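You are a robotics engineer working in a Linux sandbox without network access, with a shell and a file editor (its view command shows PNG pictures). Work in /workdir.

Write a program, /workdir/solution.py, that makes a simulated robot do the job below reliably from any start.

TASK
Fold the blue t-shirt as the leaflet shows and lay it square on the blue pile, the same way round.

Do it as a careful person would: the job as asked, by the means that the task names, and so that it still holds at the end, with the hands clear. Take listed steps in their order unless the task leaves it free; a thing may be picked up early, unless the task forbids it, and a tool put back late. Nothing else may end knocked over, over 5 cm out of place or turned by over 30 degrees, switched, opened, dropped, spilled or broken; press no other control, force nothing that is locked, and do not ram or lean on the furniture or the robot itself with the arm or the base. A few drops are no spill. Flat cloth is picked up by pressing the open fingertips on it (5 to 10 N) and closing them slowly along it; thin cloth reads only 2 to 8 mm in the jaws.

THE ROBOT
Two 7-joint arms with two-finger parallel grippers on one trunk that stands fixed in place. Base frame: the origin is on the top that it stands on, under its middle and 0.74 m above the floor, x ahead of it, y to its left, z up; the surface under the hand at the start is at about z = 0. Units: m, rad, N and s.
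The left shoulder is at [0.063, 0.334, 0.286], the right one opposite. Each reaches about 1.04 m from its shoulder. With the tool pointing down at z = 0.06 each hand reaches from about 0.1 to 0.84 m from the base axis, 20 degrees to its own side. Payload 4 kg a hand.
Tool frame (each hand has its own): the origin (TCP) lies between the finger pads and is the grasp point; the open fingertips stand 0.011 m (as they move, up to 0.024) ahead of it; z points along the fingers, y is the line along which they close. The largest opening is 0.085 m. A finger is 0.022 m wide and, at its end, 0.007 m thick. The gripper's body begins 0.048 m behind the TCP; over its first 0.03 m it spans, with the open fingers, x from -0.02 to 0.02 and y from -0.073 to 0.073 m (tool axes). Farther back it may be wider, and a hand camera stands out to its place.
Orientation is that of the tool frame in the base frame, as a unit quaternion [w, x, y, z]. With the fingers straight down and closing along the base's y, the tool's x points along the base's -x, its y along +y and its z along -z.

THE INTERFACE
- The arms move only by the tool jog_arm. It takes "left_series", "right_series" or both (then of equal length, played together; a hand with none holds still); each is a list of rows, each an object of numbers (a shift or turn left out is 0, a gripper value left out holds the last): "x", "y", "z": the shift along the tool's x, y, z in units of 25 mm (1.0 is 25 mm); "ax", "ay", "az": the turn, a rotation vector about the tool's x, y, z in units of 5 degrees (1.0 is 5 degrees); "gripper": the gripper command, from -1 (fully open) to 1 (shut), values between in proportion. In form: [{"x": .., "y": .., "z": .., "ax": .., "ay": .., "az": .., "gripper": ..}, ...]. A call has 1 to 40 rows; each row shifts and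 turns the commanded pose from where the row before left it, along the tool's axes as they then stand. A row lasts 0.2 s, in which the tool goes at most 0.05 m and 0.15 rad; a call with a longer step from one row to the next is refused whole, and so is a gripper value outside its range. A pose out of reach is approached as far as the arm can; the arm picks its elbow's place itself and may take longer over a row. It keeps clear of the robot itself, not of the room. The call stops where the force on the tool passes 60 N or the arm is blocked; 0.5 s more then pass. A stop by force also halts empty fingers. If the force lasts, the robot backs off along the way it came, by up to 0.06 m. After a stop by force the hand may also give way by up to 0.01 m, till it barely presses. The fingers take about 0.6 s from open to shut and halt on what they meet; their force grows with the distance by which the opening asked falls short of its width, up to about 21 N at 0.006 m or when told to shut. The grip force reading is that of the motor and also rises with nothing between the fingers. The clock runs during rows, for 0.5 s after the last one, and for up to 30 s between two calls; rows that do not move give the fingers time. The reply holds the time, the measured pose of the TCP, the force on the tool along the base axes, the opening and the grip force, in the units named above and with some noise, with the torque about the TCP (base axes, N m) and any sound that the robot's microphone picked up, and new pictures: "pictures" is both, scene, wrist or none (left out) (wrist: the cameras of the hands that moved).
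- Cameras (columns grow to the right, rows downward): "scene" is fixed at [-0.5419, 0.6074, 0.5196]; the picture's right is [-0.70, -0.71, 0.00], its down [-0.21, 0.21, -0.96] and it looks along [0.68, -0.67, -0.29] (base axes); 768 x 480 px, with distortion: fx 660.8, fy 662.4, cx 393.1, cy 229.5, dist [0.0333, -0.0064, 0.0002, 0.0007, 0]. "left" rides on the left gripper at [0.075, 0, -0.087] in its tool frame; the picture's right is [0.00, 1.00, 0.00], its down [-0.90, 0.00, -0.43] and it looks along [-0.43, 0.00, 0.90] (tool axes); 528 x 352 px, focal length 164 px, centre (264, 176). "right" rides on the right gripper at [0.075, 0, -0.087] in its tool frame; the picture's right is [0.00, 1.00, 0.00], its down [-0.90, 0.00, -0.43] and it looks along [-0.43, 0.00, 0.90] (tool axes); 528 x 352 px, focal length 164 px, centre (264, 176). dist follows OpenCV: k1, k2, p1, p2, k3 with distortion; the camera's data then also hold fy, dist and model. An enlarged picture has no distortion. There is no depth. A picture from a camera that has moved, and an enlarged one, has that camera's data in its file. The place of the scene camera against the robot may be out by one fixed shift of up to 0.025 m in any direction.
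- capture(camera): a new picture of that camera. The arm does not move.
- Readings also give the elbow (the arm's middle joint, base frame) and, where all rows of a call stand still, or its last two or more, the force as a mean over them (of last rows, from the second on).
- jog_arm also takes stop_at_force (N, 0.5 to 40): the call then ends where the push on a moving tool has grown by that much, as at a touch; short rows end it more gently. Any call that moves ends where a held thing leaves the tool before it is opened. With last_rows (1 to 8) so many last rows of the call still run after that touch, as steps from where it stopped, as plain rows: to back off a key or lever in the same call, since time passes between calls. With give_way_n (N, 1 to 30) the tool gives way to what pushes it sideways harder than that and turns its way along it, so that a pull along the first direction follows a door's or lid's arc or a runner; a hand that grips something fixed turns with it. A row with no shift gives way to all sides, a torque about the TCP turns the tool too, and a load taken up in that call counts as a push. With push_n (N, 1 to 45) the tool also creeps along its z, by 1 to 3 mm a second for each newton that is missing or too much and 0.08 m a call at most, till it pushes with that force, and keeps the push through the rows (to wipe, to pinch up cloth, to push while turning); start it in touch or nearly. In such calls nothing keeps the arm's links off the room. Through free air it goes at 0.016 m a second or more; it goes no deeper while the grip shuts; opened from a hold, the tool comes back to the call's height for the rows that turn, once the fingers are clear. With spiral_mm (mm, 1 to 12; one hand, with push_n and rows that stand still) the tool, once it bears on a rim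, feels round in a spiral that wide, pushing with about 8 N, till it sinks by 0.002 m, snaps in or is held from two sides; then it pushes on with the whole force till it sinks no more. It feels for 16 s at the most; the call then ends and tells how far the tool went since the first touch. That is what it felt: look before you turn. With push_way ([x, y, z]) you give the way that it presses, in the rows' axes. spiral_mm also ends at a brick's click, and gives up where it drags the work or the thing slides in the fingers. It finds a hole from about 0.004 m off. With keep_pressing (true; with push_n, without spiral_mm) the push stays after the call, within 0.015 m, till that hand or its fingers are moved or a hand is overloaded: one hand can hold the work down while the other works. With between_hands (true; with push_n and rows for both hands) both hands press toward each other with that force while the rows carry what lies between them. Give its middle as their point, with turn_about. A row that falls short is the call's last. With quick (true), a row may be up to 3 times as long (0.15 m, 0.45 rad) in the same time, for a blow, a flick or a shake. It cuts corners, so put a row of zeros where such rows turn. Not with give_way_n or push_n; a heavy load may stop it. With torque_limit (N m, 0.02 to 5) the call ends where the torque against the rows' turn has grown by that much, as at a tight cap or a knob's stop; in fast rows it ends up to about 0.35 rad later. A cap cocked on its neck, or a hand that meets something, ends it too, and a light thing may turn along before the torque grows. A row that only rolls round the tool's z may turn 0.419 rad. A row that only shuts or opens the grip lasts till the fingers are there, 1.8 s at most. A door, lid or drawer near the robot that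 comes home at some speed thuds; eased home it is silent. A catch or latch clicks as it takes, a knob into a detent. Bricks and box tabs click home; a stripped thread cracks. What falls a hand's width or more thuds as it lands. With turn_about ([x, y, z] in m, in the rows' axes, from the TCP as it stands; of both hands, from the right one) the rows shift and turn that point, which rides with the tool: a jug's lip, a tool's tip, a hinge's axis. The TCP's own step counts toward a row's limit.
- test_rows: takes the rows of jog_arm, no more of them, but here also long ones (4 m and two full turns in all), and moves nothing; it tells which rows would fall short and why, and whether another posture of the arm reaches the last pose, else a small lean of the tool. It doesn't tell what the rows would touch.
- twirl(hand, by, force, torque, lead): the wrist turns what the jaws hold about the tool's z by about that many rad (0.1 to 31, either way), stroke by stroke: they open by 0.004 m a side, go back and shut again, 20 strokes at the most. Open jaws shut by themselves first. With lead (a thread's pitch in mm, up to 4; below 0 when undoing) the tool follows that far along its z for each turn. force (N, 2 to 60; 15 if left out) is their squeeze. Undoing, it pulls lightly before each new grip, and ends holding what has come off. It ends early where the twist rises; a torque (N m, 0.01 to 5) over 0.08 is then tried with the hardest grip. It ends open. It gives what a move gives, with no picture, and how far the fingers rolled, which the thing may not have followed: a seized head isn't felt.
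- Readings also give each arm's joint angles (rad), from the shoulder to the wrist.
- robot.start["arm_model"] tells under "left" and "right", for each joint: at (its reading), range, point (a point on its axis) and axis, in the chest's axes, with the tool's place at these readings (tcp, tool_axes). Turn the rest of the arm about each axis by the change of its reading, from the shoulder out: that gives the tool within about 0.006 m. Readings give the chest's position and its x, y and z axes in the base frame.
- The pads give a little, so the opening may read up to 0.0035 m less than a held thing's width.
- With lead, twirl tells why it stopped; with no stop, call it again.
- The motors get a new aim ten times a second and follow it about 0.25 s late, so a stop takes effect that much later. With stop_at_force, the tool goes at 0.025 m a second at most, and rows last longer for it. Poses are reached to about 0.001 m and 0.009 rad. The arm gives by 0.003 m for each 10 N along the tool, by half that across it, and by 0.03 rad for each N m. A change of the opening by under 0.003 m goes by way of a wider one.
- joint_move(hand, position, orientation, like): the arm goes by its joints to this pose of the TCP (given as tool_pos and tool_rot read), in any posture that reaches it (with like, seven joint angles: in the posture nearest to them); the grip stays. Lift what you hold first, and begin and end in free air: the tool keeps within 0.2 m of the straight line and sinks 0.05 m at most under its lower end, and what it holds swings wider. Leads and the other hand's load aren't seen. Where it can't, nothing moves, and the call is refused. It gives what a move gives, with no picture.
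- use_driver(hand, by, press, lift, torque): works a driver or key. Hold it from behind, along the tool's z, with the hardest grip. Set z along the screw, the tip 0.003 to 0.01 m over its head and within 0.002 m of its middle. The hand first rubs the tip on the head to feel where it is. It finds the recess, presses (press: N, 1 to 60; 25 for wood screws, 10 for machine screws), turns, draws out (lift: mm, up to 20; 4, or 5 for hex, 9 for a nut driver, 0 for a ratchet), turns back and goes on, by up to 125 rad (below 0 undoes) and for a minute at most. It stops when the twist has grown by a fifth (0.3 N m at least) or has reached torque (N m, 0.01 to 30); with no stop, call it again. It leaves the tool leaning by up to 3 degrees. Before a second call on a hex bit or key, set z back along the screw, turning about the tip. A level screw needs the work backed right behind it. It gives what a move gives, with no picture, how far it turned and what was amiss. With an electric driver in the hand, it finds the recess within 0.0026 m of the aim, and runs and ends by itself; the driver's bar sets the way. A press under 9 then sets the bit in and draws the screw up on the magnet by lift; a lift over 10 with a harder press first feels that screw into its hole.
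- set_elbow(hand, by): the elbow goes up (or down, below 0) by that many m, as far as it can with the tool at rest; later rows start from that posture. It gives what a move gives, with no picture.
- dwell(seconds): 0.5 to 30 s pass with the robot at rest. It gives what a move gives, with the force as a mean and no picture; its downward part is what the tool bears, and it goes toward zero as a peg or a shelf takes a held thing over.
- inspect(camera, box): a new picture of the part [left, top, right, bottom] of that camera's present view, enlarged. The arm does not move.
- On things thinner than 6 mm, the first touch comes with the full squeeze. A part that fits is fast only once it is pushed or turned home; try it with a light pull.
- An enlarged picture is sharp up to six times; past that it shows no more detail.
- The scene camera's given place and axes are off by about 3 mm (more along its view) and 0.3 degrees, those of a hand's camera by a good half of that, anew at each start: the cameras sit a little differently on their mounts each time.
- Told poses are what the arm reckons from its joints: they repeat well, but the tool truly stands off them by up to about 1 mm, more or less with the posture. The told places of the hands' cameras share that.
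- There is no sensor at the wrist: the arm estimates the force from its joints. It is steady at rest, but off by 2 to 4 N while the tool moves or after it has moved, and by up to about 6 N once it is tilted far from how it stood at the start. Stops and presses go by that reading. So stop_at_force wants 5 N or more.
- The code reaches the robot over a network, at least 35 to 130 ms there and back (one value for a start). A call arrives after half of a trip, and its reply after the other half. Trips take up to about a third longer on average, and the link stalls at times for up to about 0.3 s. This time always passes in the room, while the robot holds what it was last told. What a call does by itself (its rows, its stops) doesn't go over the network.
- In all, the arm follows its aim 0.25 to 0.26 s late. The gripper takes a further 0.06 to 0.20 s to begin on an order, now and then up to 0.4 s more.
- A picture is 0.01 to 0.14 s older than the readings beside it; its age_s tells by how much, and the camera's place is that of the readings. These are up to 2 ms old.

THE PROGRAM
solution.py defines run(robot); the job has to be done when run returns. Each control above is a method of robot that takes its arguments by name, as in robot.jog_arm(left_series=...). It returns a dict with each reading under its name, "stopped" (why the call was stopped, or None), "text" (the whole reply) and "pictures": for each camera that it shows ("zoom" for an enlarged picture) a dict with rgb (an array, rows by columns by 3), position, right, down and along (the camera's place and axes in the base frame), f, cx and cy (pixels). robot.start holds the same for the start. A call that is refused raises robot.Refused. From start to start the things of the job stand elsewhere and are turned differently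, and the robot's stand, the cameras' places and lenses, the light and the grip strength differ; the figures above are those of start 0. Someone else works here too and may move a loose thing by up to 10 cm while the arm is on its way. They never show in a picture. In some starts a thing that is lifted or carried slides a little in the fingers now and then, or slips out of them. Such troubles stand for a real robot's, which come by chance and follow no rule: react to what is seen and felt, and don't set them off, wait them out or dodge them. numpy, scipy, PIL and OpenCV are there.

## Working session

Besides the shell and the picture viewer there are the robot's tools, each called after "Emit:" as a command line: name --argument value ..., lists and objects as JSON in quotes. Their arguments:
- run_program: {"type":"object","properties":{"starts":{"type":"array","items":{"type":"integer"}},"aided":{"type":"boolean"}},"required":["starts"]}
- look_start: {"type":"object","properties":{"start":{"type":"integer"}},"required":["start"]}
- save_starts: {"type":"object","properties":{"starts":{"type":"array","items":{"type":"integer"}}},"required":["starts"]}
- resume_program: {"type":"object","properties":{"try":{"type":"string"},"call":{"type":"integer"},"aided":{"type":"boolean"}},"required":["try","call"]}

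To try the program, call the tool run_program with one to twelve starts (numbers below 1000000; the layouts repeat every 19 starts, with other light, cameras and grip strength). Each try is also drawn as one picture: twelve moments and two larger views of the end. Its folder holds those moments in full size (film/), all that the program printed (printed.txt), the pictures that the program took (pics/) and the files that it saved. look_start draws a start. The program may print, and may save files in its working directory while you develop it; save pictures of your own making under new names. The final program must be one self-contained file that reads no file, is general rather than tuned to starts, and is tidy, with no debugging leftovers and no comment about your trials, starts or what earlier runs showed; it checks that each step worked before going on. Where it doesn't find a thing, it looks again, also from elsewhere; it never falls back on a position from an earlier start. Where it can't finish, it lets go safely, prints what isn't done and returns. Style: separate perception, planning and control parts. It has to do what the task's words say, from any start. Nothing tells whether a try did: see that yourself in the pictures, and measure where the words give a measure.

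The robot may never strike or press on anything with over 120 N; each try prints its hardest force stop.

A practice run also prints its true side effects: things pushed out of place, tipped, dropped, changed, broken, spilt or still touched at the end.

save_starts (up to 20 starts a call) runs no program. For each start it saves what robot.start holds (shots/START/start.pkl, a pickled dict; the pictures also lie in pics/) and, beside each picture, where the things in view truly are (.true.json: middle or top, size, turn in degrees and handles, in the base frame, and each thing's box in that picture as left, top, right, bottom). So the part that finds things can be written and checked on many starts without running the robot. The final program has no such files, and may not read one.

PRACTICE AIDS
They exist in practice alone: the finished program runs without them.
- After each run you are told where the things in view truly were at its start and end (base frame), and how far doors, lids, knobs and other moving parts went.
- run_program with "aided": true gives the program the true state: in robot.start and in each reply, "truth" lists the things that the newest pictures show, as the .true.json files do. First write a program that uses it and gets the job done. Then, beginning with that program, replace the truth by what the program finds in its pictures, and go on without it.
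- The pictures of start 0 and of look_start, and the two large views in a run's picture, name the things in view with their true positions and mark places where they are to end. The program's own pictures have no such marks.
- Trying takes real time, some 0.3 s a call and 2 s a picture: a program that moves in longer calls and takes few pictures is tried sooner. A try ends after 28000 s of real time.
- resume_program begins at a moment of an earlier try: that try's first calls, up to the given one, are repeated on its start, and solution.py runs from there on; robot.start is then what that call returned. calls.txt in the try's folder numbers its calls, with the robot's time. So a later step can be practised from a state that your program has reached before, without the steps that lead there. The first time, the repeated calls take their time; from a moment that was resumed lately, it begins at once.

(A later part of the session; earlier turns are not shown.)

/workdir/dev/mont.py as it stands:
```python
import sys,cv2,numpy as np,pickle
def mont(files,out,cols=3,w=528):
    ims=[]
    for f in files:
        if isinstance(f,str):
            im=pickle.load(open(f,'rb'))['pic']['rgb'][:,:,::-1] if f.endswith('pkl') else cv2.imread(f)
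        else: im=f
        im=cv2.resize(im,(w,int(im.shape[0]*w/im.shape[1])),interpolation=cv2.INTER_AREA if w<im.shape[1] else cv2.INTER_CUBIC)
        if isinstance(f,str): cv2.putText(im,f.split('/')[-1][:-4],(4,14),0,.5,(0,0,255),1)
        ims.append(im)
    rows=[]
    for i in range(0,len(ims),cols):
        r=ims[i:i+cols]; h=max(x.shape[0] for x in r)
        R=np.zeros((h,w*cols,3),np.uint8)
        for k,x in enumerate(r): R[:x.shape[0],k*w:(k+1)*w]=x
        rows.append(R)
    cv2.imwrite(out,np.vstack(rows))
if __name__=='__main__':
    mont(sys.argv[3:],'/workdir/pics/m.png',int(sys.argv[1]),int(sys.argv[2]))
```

View /workdir/pics/m.png

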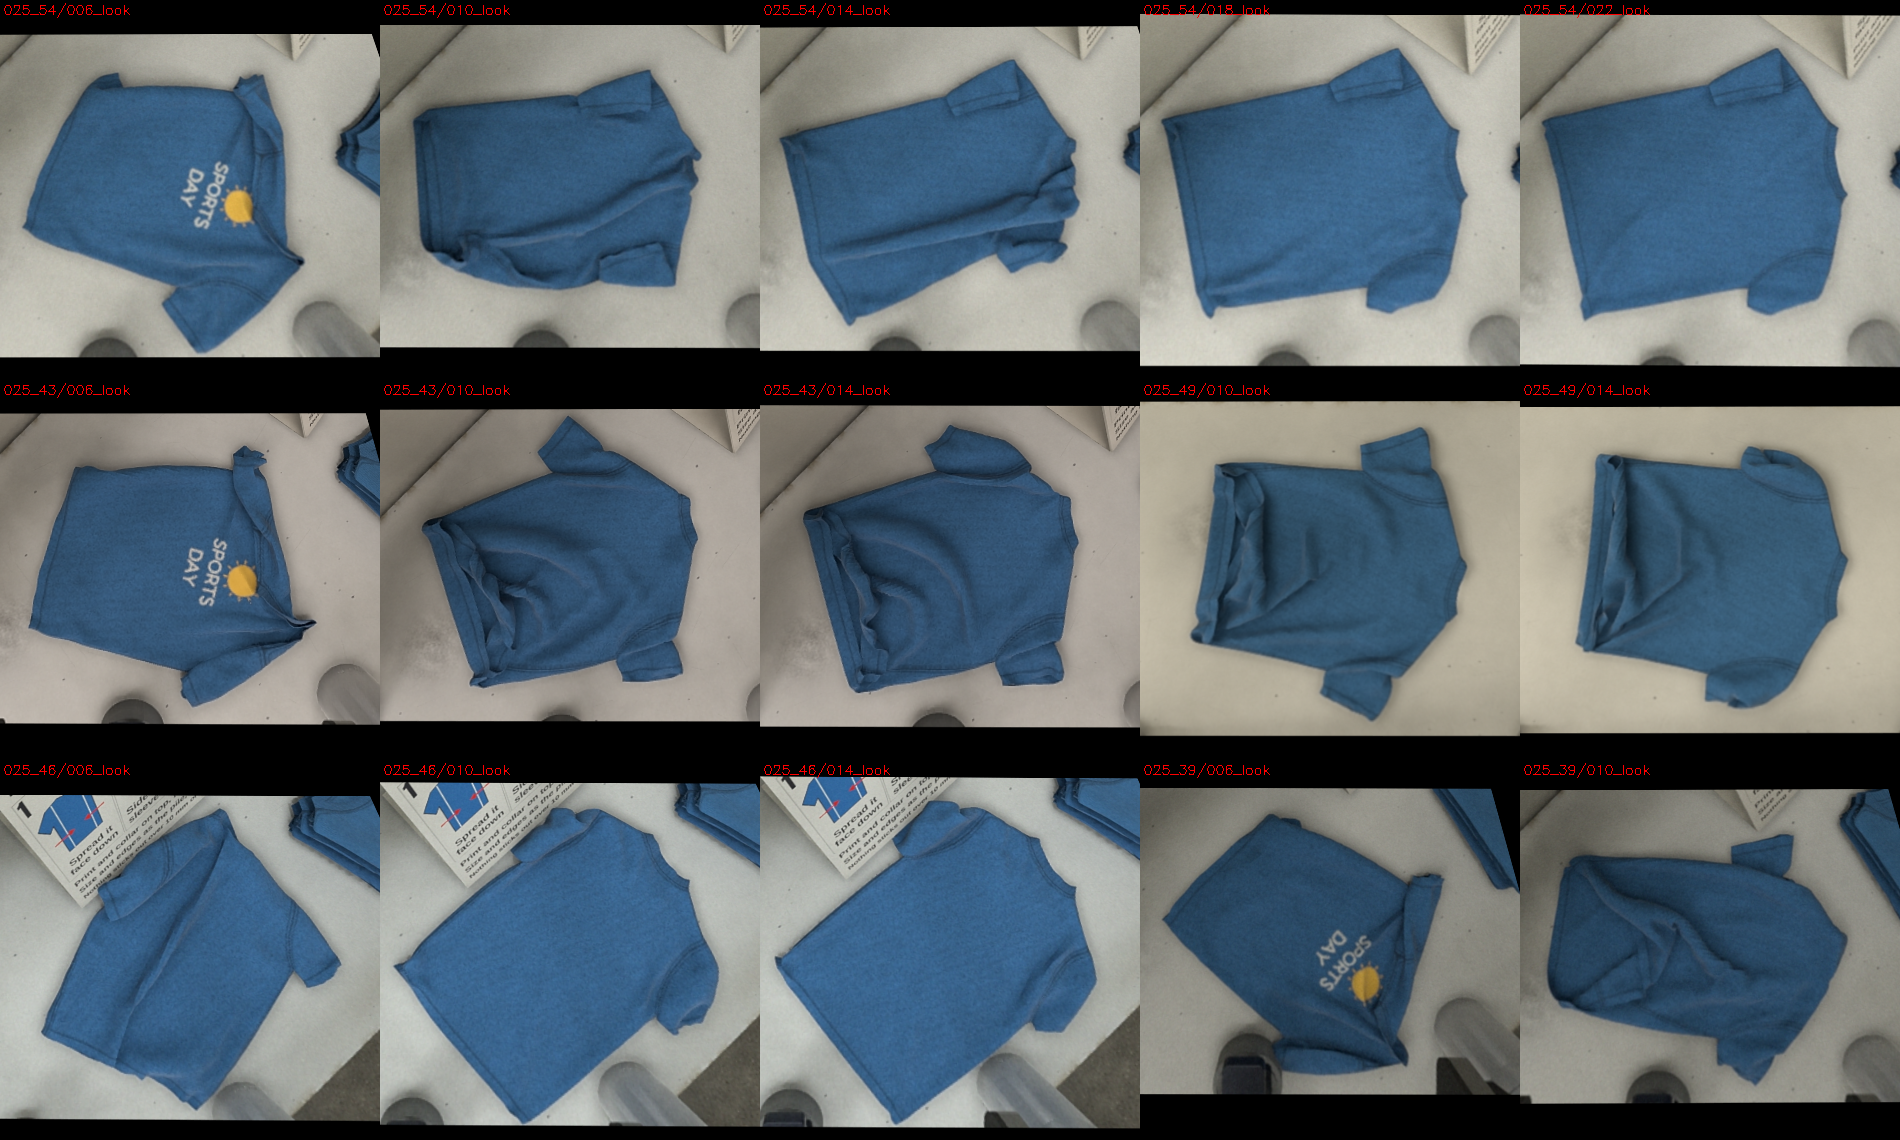

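```bash
cd /workdir && python dev/v.py -c shirt -r .27 -n 5 -p 380 runs/025_start53/{006,010,014,018,022}_look.pkl runs/025_start45/{006,010,014,021,025}_look.pkl runs/025_start38/{010,014,018,021,025}_look.pkl
```

```text
(no output)
```

View /workdir/pics/m.png

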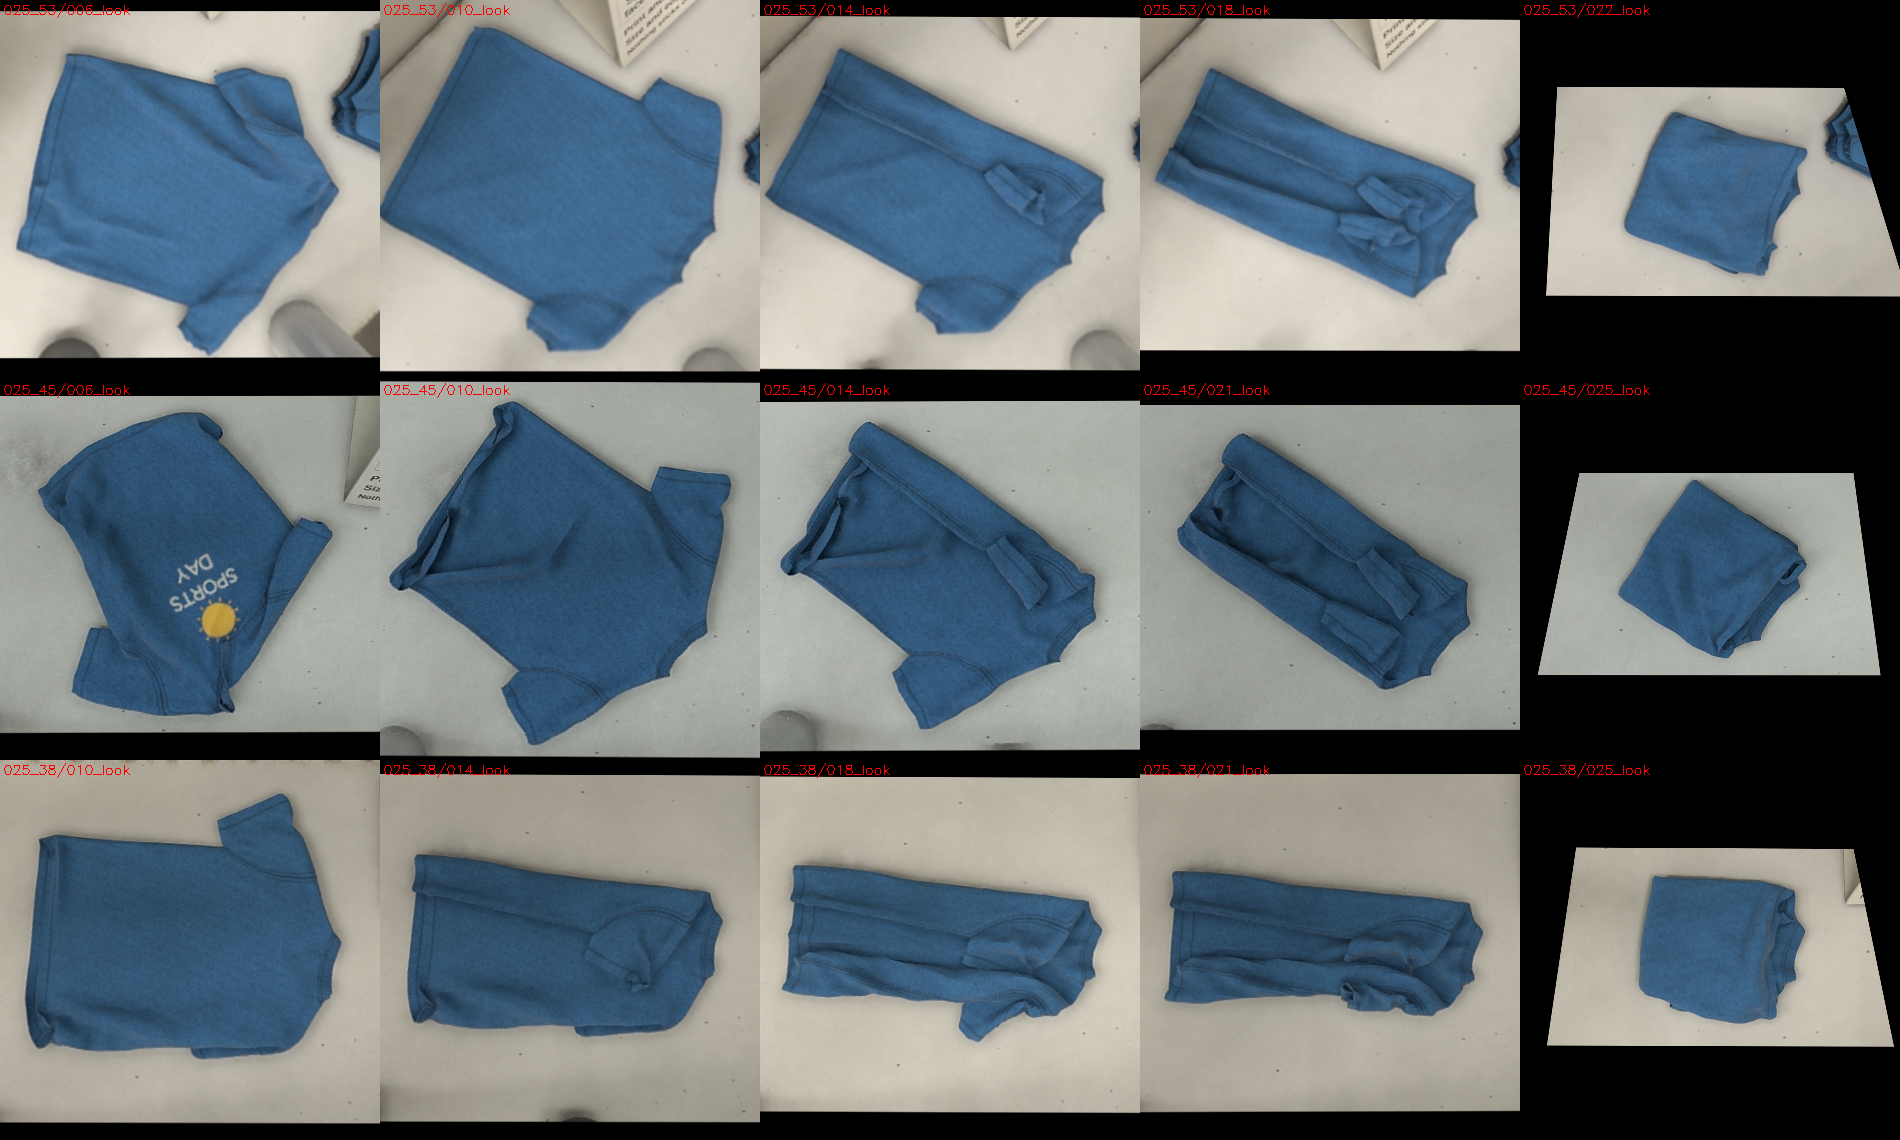

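```bash
cd /workdir && awk '/^\[118 t322 r1620/{f=1} f' runs/025_start53/log.txt | head -22 | cut -c1-200; echo; awk '/^\[147 t359 r1853/{f=1} f' runs/025_start45/log.txt | cut -c1-230; echo;  awk '/^\[132 t334 r1684/{f=1} f' runs/025_start38/log.txt | cut -c1-200
```

```text
[118 t322 r1620] PLAN TurnOver cost 20.7 strain 0.39 [0.0, 1.0, 0.0] [0.43, -0.413, -0.067, 1.0, 0.099, -0.02, 0.045] [[6, 60, 39], [22, 25, 45]]
[118 t322 r1620] travel ['left', 'right']
[119 t335 r1629]   . joi l [0.224, -0.295, 0.142] F[2, 0, 1] g85.1 r [0.34, -0.52, 0.45] F[0, 0, -1] g85.1
[120 t339 r1633]   . joi l [0.224, -0.295, 0.142] F[2, 0, 0] g85.1 r [0.349, -0.348, 0.135] F[0, 2, -3] g85.1
[121 t340 r1635]   . jog l [0.221, -0.301, 0.082] F[0, 0, 1] g25.5 r [0.327, -0.346, 0.079] F[-1, 2, -1] g25.5
[122 t340 r1635] KEEP 23 hover open 0.27 top 0.042
[122 t340 r1635] hover agree 0.941 -0.001
[123 t340 r1637] KEEP 24 hover open 0.27 top 0.042
[123 t340 r1637] hover agree 0.825 -0.002
[124 t341 r1643]   . jog l [0.22, -0.296, 0.028] F[2, 2, 3] g26.0 r [0.31, -0.336, 0.029] F[0, 2, 0] g25.5
[125 t343 r1659]   . jog l [0.223, -0.288, 0.03] F[-1, -2, 3] g3.9 r [0.313, -0.327, 0.03] F[-1, 0, 3] g6.4
[126 t344 r1681]   . jog l [0.223, -0.288, 0.029] F[-1, -2, 3] g2.1 r [0.314, -0.326, 0.03] F[0, 2, 3] g0.0
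[126 t344 r1681] MISSED a pinch came up empty
[127 t346 r1727]   . jog l [0.224, -0.287, 0.027] F[0, -2, 0] g40.0 r [0.314, -0.326, 0.031] F[-2, 1, -2] g40.0
[128 t347 r1745]   . jog l [0.223, -0.296, 0.107] F[-1, 0, -3] g40.0 r [0.337, -0.346, 0.104] F[-2, 2, -2] g40.0
[128 t347 r1745] travel ['left', 'right']
[129 t357 r1758]   . joi l [0.32, -0.045, 0.48] F[-1, -1, -2] g40.0 r [0.337, -0.346, 0.103] F[0, 2, -2] g40.0
[130 t361 r1767]   . joi l [0.32, -0.045, 0.48] F[0, 0, -2] g40.0 r [0.339, -0.52, 0.45] F[-1, 1, -1] g40.0
[131 t362 r1769]   . jog l [0.32, -0.045, 0.48] F[0, 0, -2] g85.1 r [0.34, -0.52, 0.45] F[0, 1, -2] g85.1
[133 t362 r1771] KEEP 25 look open 0.27 top 0.042
[133 t362 r1771] PACKET [0.218, 0.203] fill 0.875 setback -0.001
[133 t362 r1773] PLAN TurnOver cost 11.7 strain 0.21 [0.0, 1.0, 0.0] [0.43, -0.413, -0.003, 1.0, 0.097, -0.021, 0.044] [[6, 59, 41], [23, 26, 44]]

[147 t359 r1853] PLAN TurnOver cost 24.0 strain 0.23 [0.0, 1.0, 0.0] [0.266, -0.505, -0.633, 1.0, 0.129, -0.001, -0.001] [[6, 65, 44], [23, 26, 32]]
[147 t359 r1853] travel ['left', 'right']
[148 t369 r1868]   . joi l [0.184, -0.05, 0.141] F[0, 2, 0] g85.3 r [0.34, -0.52, 0.45] F[-1, 0, 0] g85.3
[149 t373 r1871]   . joi l [0.184, -0.05, 0.141] F[0, 3, 0] g85.3 r [0.297, -0.132, 0.135] F[0, 1, 1] g85.3
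[150 t374 r1872]   . jog l [0.179, -0.053, 0.081] F[-2, 0, 3] g25.8 r [0.276, -0.125, 0.08] F[-1, -1, 2] g26.5
[151 t374 r1873] KEEP 29 hover open 0.27 top 0.043
[151 t374 r1873] hover agree 0.974 -0.002
[152 t374 r1874] KEEP 30 hover open 0.27 top 0.043
[152 t374 r1874] hover agree 0.992 0.0
[153 t376 r1887]   . jog l [0.182, -0.05, 0.026] F[1, 2, 1] g25.8 r [0.264, -0.107, 0.029] F[-1, 0, 0] g26.5
[154 t378 r1929]   . jog l [0.187, -0.043, 0.027] F[0, 0, 1] g7.5 r [0.269, -0.1, 0.03] F[-1, 0, 0] g7.5
[155 t379 r1973]   . jog l [0.187, -0.042, 0.028] F[1, 1, 0] g1.7 r [0.269, -0.1, 0.03] F[0, 0, 0] g1.7
[155 t379 r1973] dev 0.013 0.01
[156 t384 r2103]   . jog l [0.266, -0.198, 0.285] F[2, -2, 4] g1.7 r [0.327, -0.284, 0.293] F[-1, 1, 0] g1.4
[156 t384 r2103] dev 0.048 0.066
[157 t386 r2145]   . jog l [0.114, -0.465, 0.284] F[3, -3, 5] g1.7 r [0.138, -0.571, 0.293] F[0, 2, 0] g1.4
[157 t386 r2145]    | left hand out of reach, approached as far as the arm can: row 10 (row 10: the arm would meet the other arm; short by 0.006 m and 0.0 rad)
[157 t386 r2145] CRASH e 1472, in turn_over ~ self.perform(self.plan(TurnOver(self.packet, self.setback, self.room.pile, self.cloth.edge)), self.cloth) ~ File "solution.py", line 1361, in perform ~ self.follow(plan, 2, first) ~ Fi
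[157 t386 r2145] END

[132 t334 r1684] PLAN TurnOver cost 11.9 strain 0.19 [0.0, 0.0, 0.0] [0.203, -0.532, -0.933, 1.0, 0.108, -0.081, 0.044] [[18, 57, 46], [10, 12, 38]]
[132 t334 r1685] travel ['left', 'right', 'right']
[133 t340 r1692]   . joi l [0.201, -0.164, 0.138] F[-1, -1, 0] g85.3 r [0.34, -0.52, 0.45] F[0, 0, 0] g85.3
[134 t343 r1698]   . joi l [0.201, -0.164, 0.138] F[-1, 0, 1] g85.3 r [0.356, -0.232, 0.202] F[1, -1, 0] g85.3
[135 t346 r1701]   . joi l [0.201, -0.164, 0.138] F[-1, 0, 1] g85.3 r [0.382, -0.191, 0.141] F[0, 0, -1] g85.3
[136 t347 r1704]   . jog l [0.218, -0.172, 0.081] F[-1, 0, 1] g25.6 r [0.371, -0.202, 0.081] F[0, 1, 1] g36.7
[137 t347 r1705] KEEP 26 hover open 0.27 top 0.051
[137 t347 r1705] hover agree 0.99 0.002
[138 t347 r1706] KEEP 27 hover open 0.27 top 0.051
[138 t347 r1706] hover agree 0.993 0.002
[139 t349 r1724]   . jog l [0.234, -0.165, 0.03] F[0, -1, 2] g25.6 r [0.365, -0.193, 0.028] F[0, -1, 4] g36.7
[140 t350 r1772]   . jog l [0.236, -0.156, 0.03] F[-2, -1, 2] g5.7 r [0.367, -0.179, 0.031] F[0, -2, 6] g7.6
[141 t351 r1802]   . jog l [0.236, -0.156, 0.03] F[-2, 0, 3] g2.3 r [0.367, -0.179, 0.03] F[0, 0, 5] g3.2
[141 t351 r1802] dev 0.02 0.027
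[142 t355 r1892]   . jog l [0.226, -0.366, 0.283] F[-1, -1, 0] g2.3 r [0.335, -0.448, 0.293] F[1, 2, 0] g3.2
[142 t355 r1892] dev 0.305 0.042
[143 t358 r1959]   . jog l [-0.03, -0.566, 0.283] F[-1, -2, 0] g2.3 r [0.004, -0.699, 0.295] F[1, 0, -1] g3.2
[143 t358 r1959]    | left hand out of reach, approached as far as the arm can: row 12 (row 12: the arm would meet the other arm; short by 0.012 m and 0.017 rad)
[146 t358 r1969] KEEP 28 hang open 0.11 top 0.285
[146 t358 r1969] dev 0.09 0.015
[147 t362 r2042]   . jog l [0.197, -0.456, 0.09] F[-1, 0, 1] g2.3 r [0.245, -0.587, 0.097] F[-2, -2, -1] g3.2
[149 t362 r2049] KEEP 29 held open 0.29 top 0.109
[150 t364 r2071]   . jog l [0.197, -0.456, 0.092] F[-1, -3, 3] g40.3 r [0.245, -0.587, 0.097] F[-1, -1, -1] g39.9
[150 t364 r2071] dev 0.088 0.201
[151 t366 r2082]   . jog l [0.237, -0.428, 0.187] F[-2, -1, 1] g40.3 r [0.289, -0.575, 0.197] F[1, -2, 1] g39.9
[151 t366 r2082] travel ['left', 'right']
[152 t371 r2089]   . joi l [0.32, -0.044, 0.48] F[-2, 0, 0] g40.3 r [0.289, -0.575, 0.197] F[1, -1, 0] g39.9
[153 t380 r2102]   . joi l [0.32, -0.045, 0.48] F[-1, 0, 0] g40.3 r [0.118, -0.51, 0.33] F[1, 0, 0] g39.9
[155 t380 r2105] KEEP 30 final open 0.3 top 0.109
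[155 t380 r2106] CRASH Traceback (most recent call last): ~ File "solution.py", line 1554, in run ~ try: (experiment if 'experiment' in globals() else _run)(robot) ~ File "solution.py", line 1504, in 
[155 t380 r2106] END
```

```bash
cd /workdir && ls runs/025_start38/*.pkl | tail -8 && python dev/v.py -w 1 -n 3 -p 600 runs/025_start53/{023,024}_hover.pkl runs/025_start38/*_hang.pkl runs/025_start38/029_held.pkl runs/025_start38/*final.pkl
```

```text
runs/025_start38/023_hover.pkl
runs/025_start38/024_held.pkl
runs/025_start38/025_look.pkl
runs/025_start38/026_hover.pkl
runs/025_start38/027_hover.pkl
runs/025_start38/028_hang.pkl
runs/025_start38/029_held.pkl
runs/025_start38/030_final.pkl
```

View /workdir/pics/m.png

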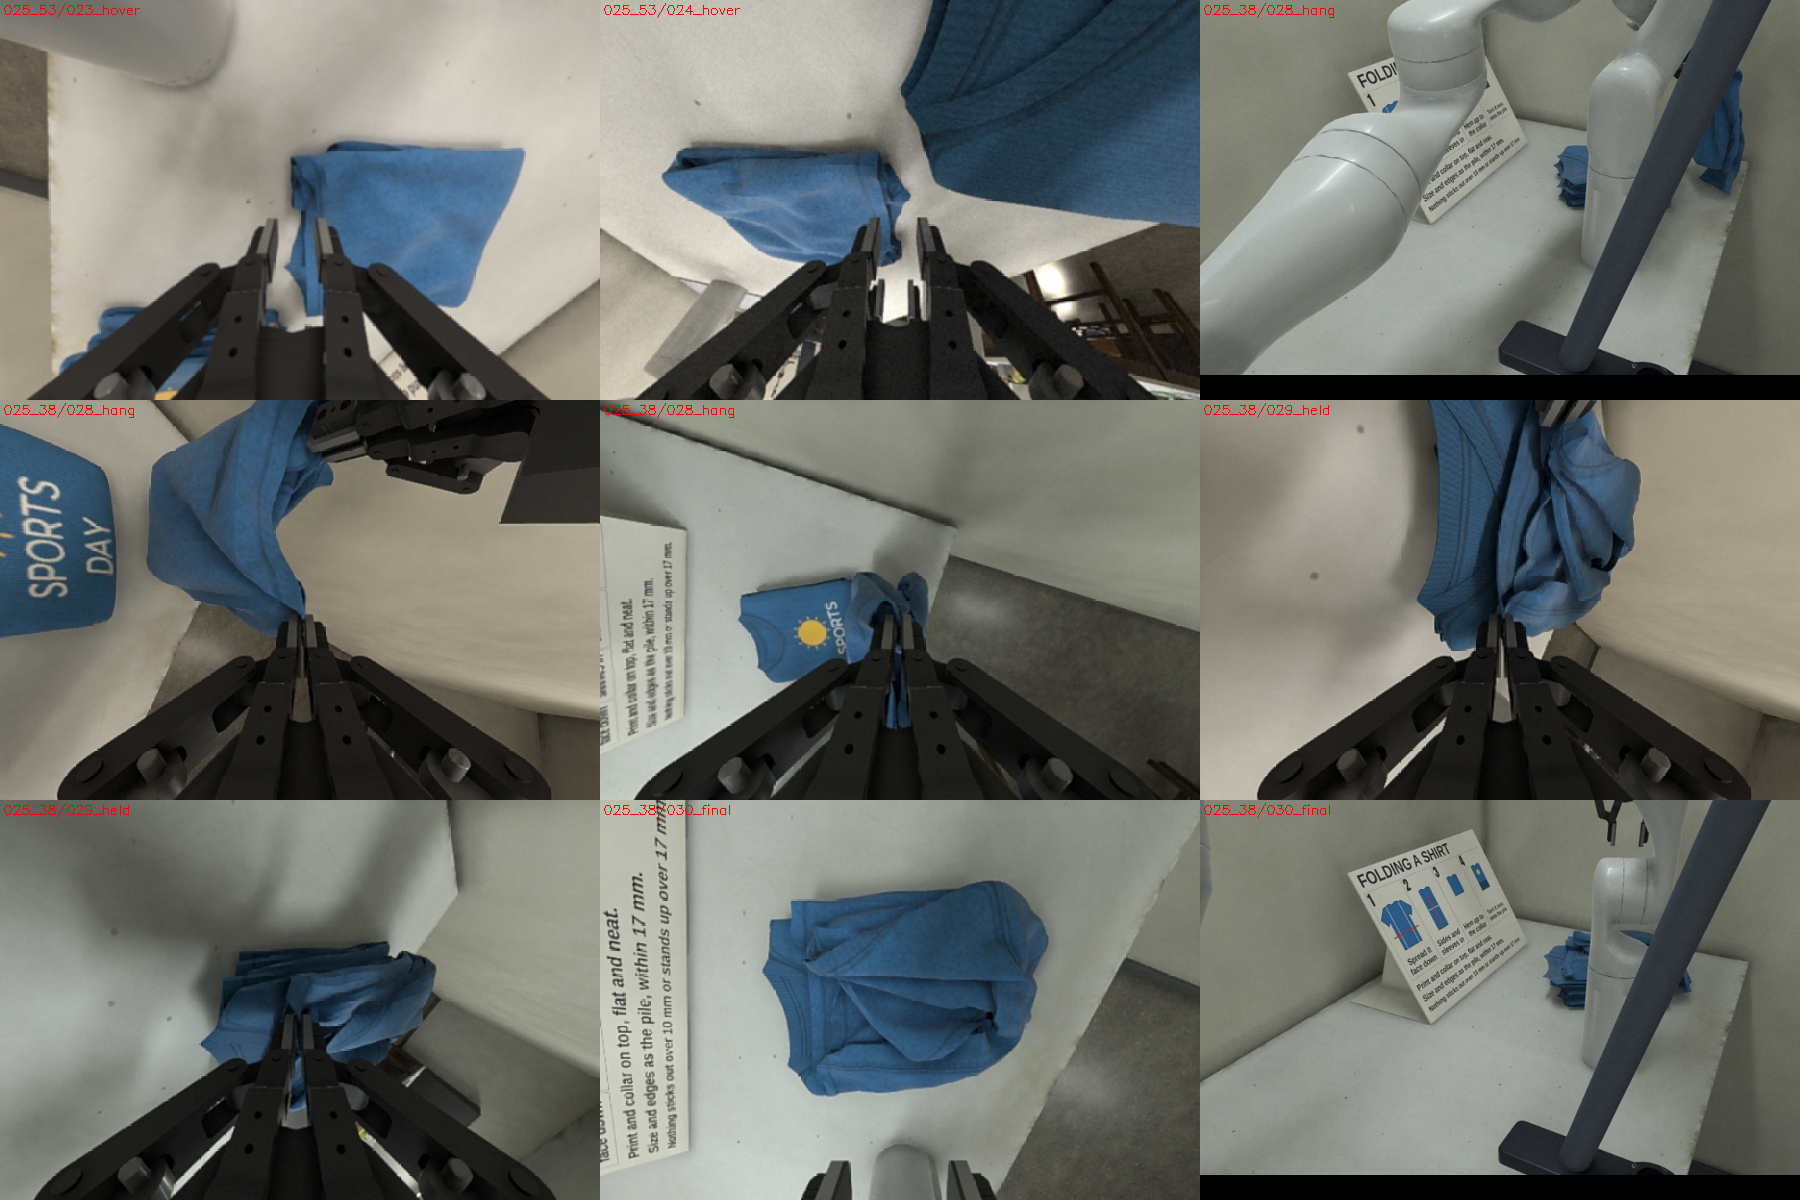

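```bash
cd /workdir && for s in 56 51 39; do grep -B4 -A7 -m1 REFUSED runs/025_start$s/log.txt | cut -c1-150; echo; done; tail -5 runs/025_start66/log.txt | cut -c1-300; tail -9 runs/025_start41/log.txt | cut -c1-200; cat dev/pl.py; head -c 1200 runs/025_start56/calls.txt; grep -h "joint_move" runs/025_start51/calls.txt | tail -2 | cut -c1-300
```

```text
[32 t108 r1016]   . jog l [0.047, -0.187, 0.046] F[-1, 0, 0] g49.9 r [0.271, -0.386, 0.046] F[1, 0, 2] g50.4
[32 t108 r1016] dev 0.186 0.189
[33 t110 r1018]   . jog l [0.015, -0.202, 0.152] F[-2, -1, 0] g49.9 r [0.252, -0.418, 0.151] F[1, 1, 0] g50.4
[33 t110 r1018] travel ['left', 'left', 'right']
[33 t110 r1019] REFUSED joint_move it found no way there; nothing moved
[34 t112 r1020]   . jog l [-0.004, -0.194, 0.182] F[-1, 0, 0] g49.9 r [0.253, -0.418, 0.151] F[2, 2, 0] g50.4
[34 t112 r1021] REFUSED joint_move it found no way there; nothing moved
[35 t114 r1022]   . jog l [-0.017, -0.186, 0.201] F[-1, 1, 1] g49.9 r [0.253, -0.418, 0.151] F[1, 1, 0] g50.4
[35 t114 r1022] REFUSED joint_move it found no way there; nothing moved
[36 t116 r1024]   . jog l [-0.027, -0.182, 0.215] F[-1, 1, 0] g49.9 r [0.253, -0.418, 0.151] F[-1, 1, 1] g50.4
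[36 t116 r1024] REFUSED joint_move it found no way there; nothing moved
[36 t116 r1024] CRASH ead_once ~ self.cloth = self.look() ~ File "solution.py", line 1283, in look ~ self.body.rest() ~ File "solution.py", line 1229,

[10 t58 r253] SHIRT 89 area 0.034 L 0.419 collar 0.062 sun 0.0 [0.176, 0.243] [[120, 120, 120, 60, 62, 88], [-120, -120, -120, -136, -167, -170]]
[10 t58 r256] PLAN Shake cost 22.5 strain 0.12 [0.0, 1.0, 0.0] [0.217, -0.274, -0.484, 1.0, 0.01, 0.096, 0.036] [[4, 17, 7], [24, 15, 37]]
[10 t58 r256] travel ['right', 'right', 'left']
[11 t71 r275]   . joi l [0.32, -0.045, 0.48] F[1, 2, 1] g85.2 r [0.21, -0.281, 0.193] F[0, -1, 0] g85.2
[11 t71 r276] REFUSED joint_move it found no way there; nothing moved
[12 t73 r279]   . jog l [0.32, -0.045, 0.48] F[1, 3, 1] g85.2 r [0.188, -0.214, 0.178] F[-1, -2, 0] g85.2
[12 t73 r279] REFUSED joint_move it found no way there; nothing moved
[13 t75 r281]   . jog l [0.32, -0.045, 0.48] F[1, 3, 1] g85.2 r [0.156, -0.174, 0.164] F[2, -1, 0] g85.2
[13 t75 r282] REFUSED joint_move it found no way there; nothing moved
[14 t77 r285]   . jog l [0.32, -0.045, 0.48] F[1, 2, 1] g85.2 r [0.128, -0.154, 0.154] F[1, 0, 0] g85.2
[14 t77 r286] REFUSED joint_move it found no way there; nothing moved
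[14 t77 r286] CRASH ion.py", line 1350, in perform ~ self.take_hold(plan, cloth) ~ File "solution.py", line 1310, in take_hold ~ body.travel({hand: pl

[61 t178 r1284] SHIRT -88 area 0.113 L 0.438 collar 0.024 sun 0.0 [0.007, 0.051] [[151, 146, 141, 159, 167, 172], [-92, -116, -130, -202, -206, -162]]
[61 t178 r1286] PLAN HemLay cost 15.2 strain 0.05 [1.0, 1.0, 0.0] [0.265, 0.139, -0.031, 1.0, 0.002, 0.0, 0.073] [[7, 36, 11], [4, 31, 23]]
[61 t178 r1286] travel ['left', 'right', 'right']
[62 t186 r1292]   . joi l [0.342, 0.146, 0.141] F[0, 0, -2] g84.8 r [0.34, -0.52, 0.45] F[1, 0, -1] g84.8
[62 t186 r1292] REFUSED joint_move it found no way there; nothing moved
[63 t189 r1295]   . jog l [0.342, 0.146, 0.14] F[0, 0, -2] g84.8 r [0.406, -0.279, 0.418] F[-1, -2, -1] g84.8
[63 t189 r1296] REFUSED joint_move it found no way there; nothing moved
[64 t192 r1298]   . jog l [0.342, 0.146, 0.14] F[0, 0, -2] g84.8 r [0.342, -0.114, 0.398] F[1, -1, -2] g84.8
[64 t192 r1298] REFUSED joint_move it found no way there; nothing moved
[65 t194 r1300]   . jog l [0.342, 0.146, 0.14] F[0, 0, -2] g84.8 r [0.252, -0.028, 0.382] F[0, -2, 0] g84.8
[65 t194 r1300] REFUSED joint_move it found no way there; nothing moved
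[65 t194 r1300] CRASH ion.py", line 1350, in perform ~ self.take_hold(plan, cloth) ~ File "solution.py", line 1310, in take_hold ~ body.travel({hand: 

[52 t168 r1185] dev 0.137 0.22
[53 t172 r1214]   . jog l [0.052, -0.039, 0.182] F[3, 0, 0] g2.7 r [0.344, -0.155, 0.168] F[-3, -1, 0] g3.3
[53 t172 r1214]    | left hand out of reach, approached as far as the arm can: row 13 (row 13: the arm would meet the robot's body; short by 0.019 m and 0.017 rad)
[53 t172 r1214] CRASH y", line 1438, in spread_once ~ self.perform(plan if plan and plan.safe and plan.cost < 120 else self.shake_plan(cloth), cloth) ~ File "solution.py", line 1363, in perform ~ self.follow(plan, first, -2) ~ File "solution.py", line 1340, in follow ~ body.play(paths, plan.stroke.s
[53 t172 r1214] END
[21 t107 r1054] pull 0.267 1.563
[22 t108 r1063]   . jog l [0.276, 0.42, 0.453] F[1, 1, -1] g2.2 r [0.532, 0.316, 0.454] F[-2, -1, -1] g1.1
[22 t108 r1063] pull 0.289 0.895
[23 t108 r1073]   . jog l [0.266, 0.423, 0.453] F[2, 0, 0] g2.2 r [0.542, 0.312, 0.454] F[-4, -1, 0] g0.7
[23 t108 r1073] pull 0.311 2.728
[24 t109 r1085]   . jog l [0.255, 0.427, 0.452] F[0, -2, -1] g2.2 r [0.556, 0.306, 0.455] F[0, -1, 0] g0.0
[24 t109 r1085]    | stopped in row 1 (right hand): the held thing left the tool; the commanded pose is now the measured one
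[24 t109 r1085] CRASH d plan.cost < 120 else self.shake_plan(cloth), cloth) ~ File "solution.py", line 1355, in perform ~ stroke.span = self.feel_span(stroke.widest) ~ File "solution.py", line 1377, i
[24 t109 r1085] END
import sys,pickle,time
sys.path.insert(0,'/workdir/dev')
import glob
exec(''.join(open(f).read() for f in sorted(glob.glob('/workdir/src/[a-y]*_*.py'))))
from lay import things
from mont import mont
np.set_printoptions(precision=3,suppress=True,linewidth=160)
if 'Pile' not in globals():
    @dataclass
    class Pile:
        frame:Frame
        size:np.ndarray
        top:float
def log(*a): pass
def keep(*a,**k): pass
A_={0:.62,3:.6,7:.62,10:.65,11:.6}
def setup(s):
    st=pickle.load(open(f'/workdir/shots/{s}/start.pkl','rb'))
    arms={h:Arm(st['arm_model'][h],st['chest position'],st['chest axes']) for h in HANDS}
    T=things(s); l=T['leaflet']; p=T.get('folded blue t-shirt',dict(centre=[.061,-.564],yaw=-99))
    a=(l['yaw']+90)*DEG
    room=Room([(heading(0.),A_[s])] if s in A_ else [(heading(45*DEG),.445)],Frame(np.array(l['centre'][:2])-heading(a)*.0965,a),Pile(Frame(np.array(p['centre'][:2]),(p['yaw']+90)*DEG),np.array([.229,.189]),.062))
    n=-left_of(room.walls[0][0]); room.walls.append((n,room.pile.frame.origin@n+.22))
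    return st,arms,room
def desc(pl):
    out=[]
    for h in HANDS:
        P=pl.poses[h]; tl=lambda R:round(math.degrees(math.acos(-R[2,2])))
        out.append('%s@%s yaw%4d tilt %s'%(h[0],pl.pinches[h].point,bearing(P[0][1][:,0])/DEG,[tl(P[i][1]) for i in(1,len(P)//2,-2)]))
    return 'cost %6.1f strain %.2f '%(pl.cost,pl.strain)+' '.join(out)+' '+str(pl.settings)
def side(F,sg,ws=.2):
    inw=-sg*F.across
    return Fold([edge_pinch(F.world((.025,sg*.15)),inw),edge_pinch(F.world((.31,sg*ws)),inw)],Frame(F.world((0,sg*.092)),bearing(inw)),25*DEG,.012,.004)
def hem(F):
    return Fold([edge_pinch(F.world((0,sg*.07)),F.along) for sg in(-1,1)],Frame(F.world((.205,0)),F.angle),35*DEG,.025,.004)
def over(F,pile):
    ps=[edge_pinch(F.world((.415,sg*.07)),-F.along) for sg in(-1,1)]
    end=Frame(pile.frame.world((.08,0)),pile.frame.angle)
    return Lay(ps,.145,.2,[Lay.start(ps,end,1)],[.008,.008,.04],None,.062,30*DEG,.02)
def why(P,pl):
    out=[];c={}
    for h in HANDS:
        q=pl.postures[h];a=P.arms[h];c[h]=a.spheres(q);g=P.room.gaps(c[h])
        names=['trunk']+['wall%d'%i for i in range(len(P.room.walls))]+['leaf','pile','table']
        for n,x in zip(names,g):
            if x.min()<.021: out.append('%s:%s%.0f@%d'%(h[0],n,x.min()*1000,x.argmin()))
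        j=a.room_in_joints(q)
        for k in range(7):
            if j[:,k].min()<.085: out.append('%s:q%d %.2f@%d'%(h[0],k+1,j[:,k].min(),j[:,k].argmin()))
        s=np.array([a.stretch(*p) for p in pl.poses[h]])
        if s.max()>.98: out.append('%s:far%.3f@%d'%(h[0],s.max(),s.argmax()))
    b=between(c['left'],c['right'])
    if b.min()<.021: out.append('arms%.0f@%d'%(b.min()*1000,b.argmin()))
    return ' '.join(out)
def load(f): return pickle.load(open(glob.glob('/workdir/runs/'+f)[0],'rb'))
def from_run(d):
    s=int(d.split('start')[-1])%19; st=pickle.load(open(f'/workdir/shots/{s}/start.pkl','rb'))
    arms={h:Arm(st['arm_model'][h],st['chest position'],st['chest axes']) for h in HANDS}
    w,l,p,pl,size,top=load(d+'/*room.pkl')['state']
    room=Room(w,Frame(*l),Pile(Frame(*p),size,top))
    return Planner(arms,room),Frame(*pl)
1 2.0 s jog_arm
2 11.8 s joint_move
3 21.7 s joint_move
4 21.8 s capture
5 21.8 s capture
6 24.5 s jog_arm
7 24.6 s capture
8 26.0 s jog_arm
9 30.7 s joint_move
10 30.8 s inspect
11 63.5 s joint_move
12 63.6 s capture
13 63.7 s inspect
14 73.7 s joint_move
15 77.0 s joint_move
16 78.3 s jog_arm
17 78.4 s capture
18 78.5 s capture
19 80.0 s jog_arm
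20 81.9 s jog_arm
21 87.5 s jog_arm
22 91.5 s jog_arm
23 94.8 s jog_arm
24 96.4 s jog_arm
25 97.1 s jog_arm
26 97.9 s jog_arm
27 98.7 s jog_arm
28 99.5 s jog_arm
29 106.0 s jog_arm
30 106.0 s capture
31 106.1 s capture
32 108.1 s jog_arm
33 109.6 s jog_arm
34 112.0 s jog_arm
35 113.9 s jog_arm
36 115.7 s jog_arm
8 57.5 s joint_move
11 71.2 s joint_move
```

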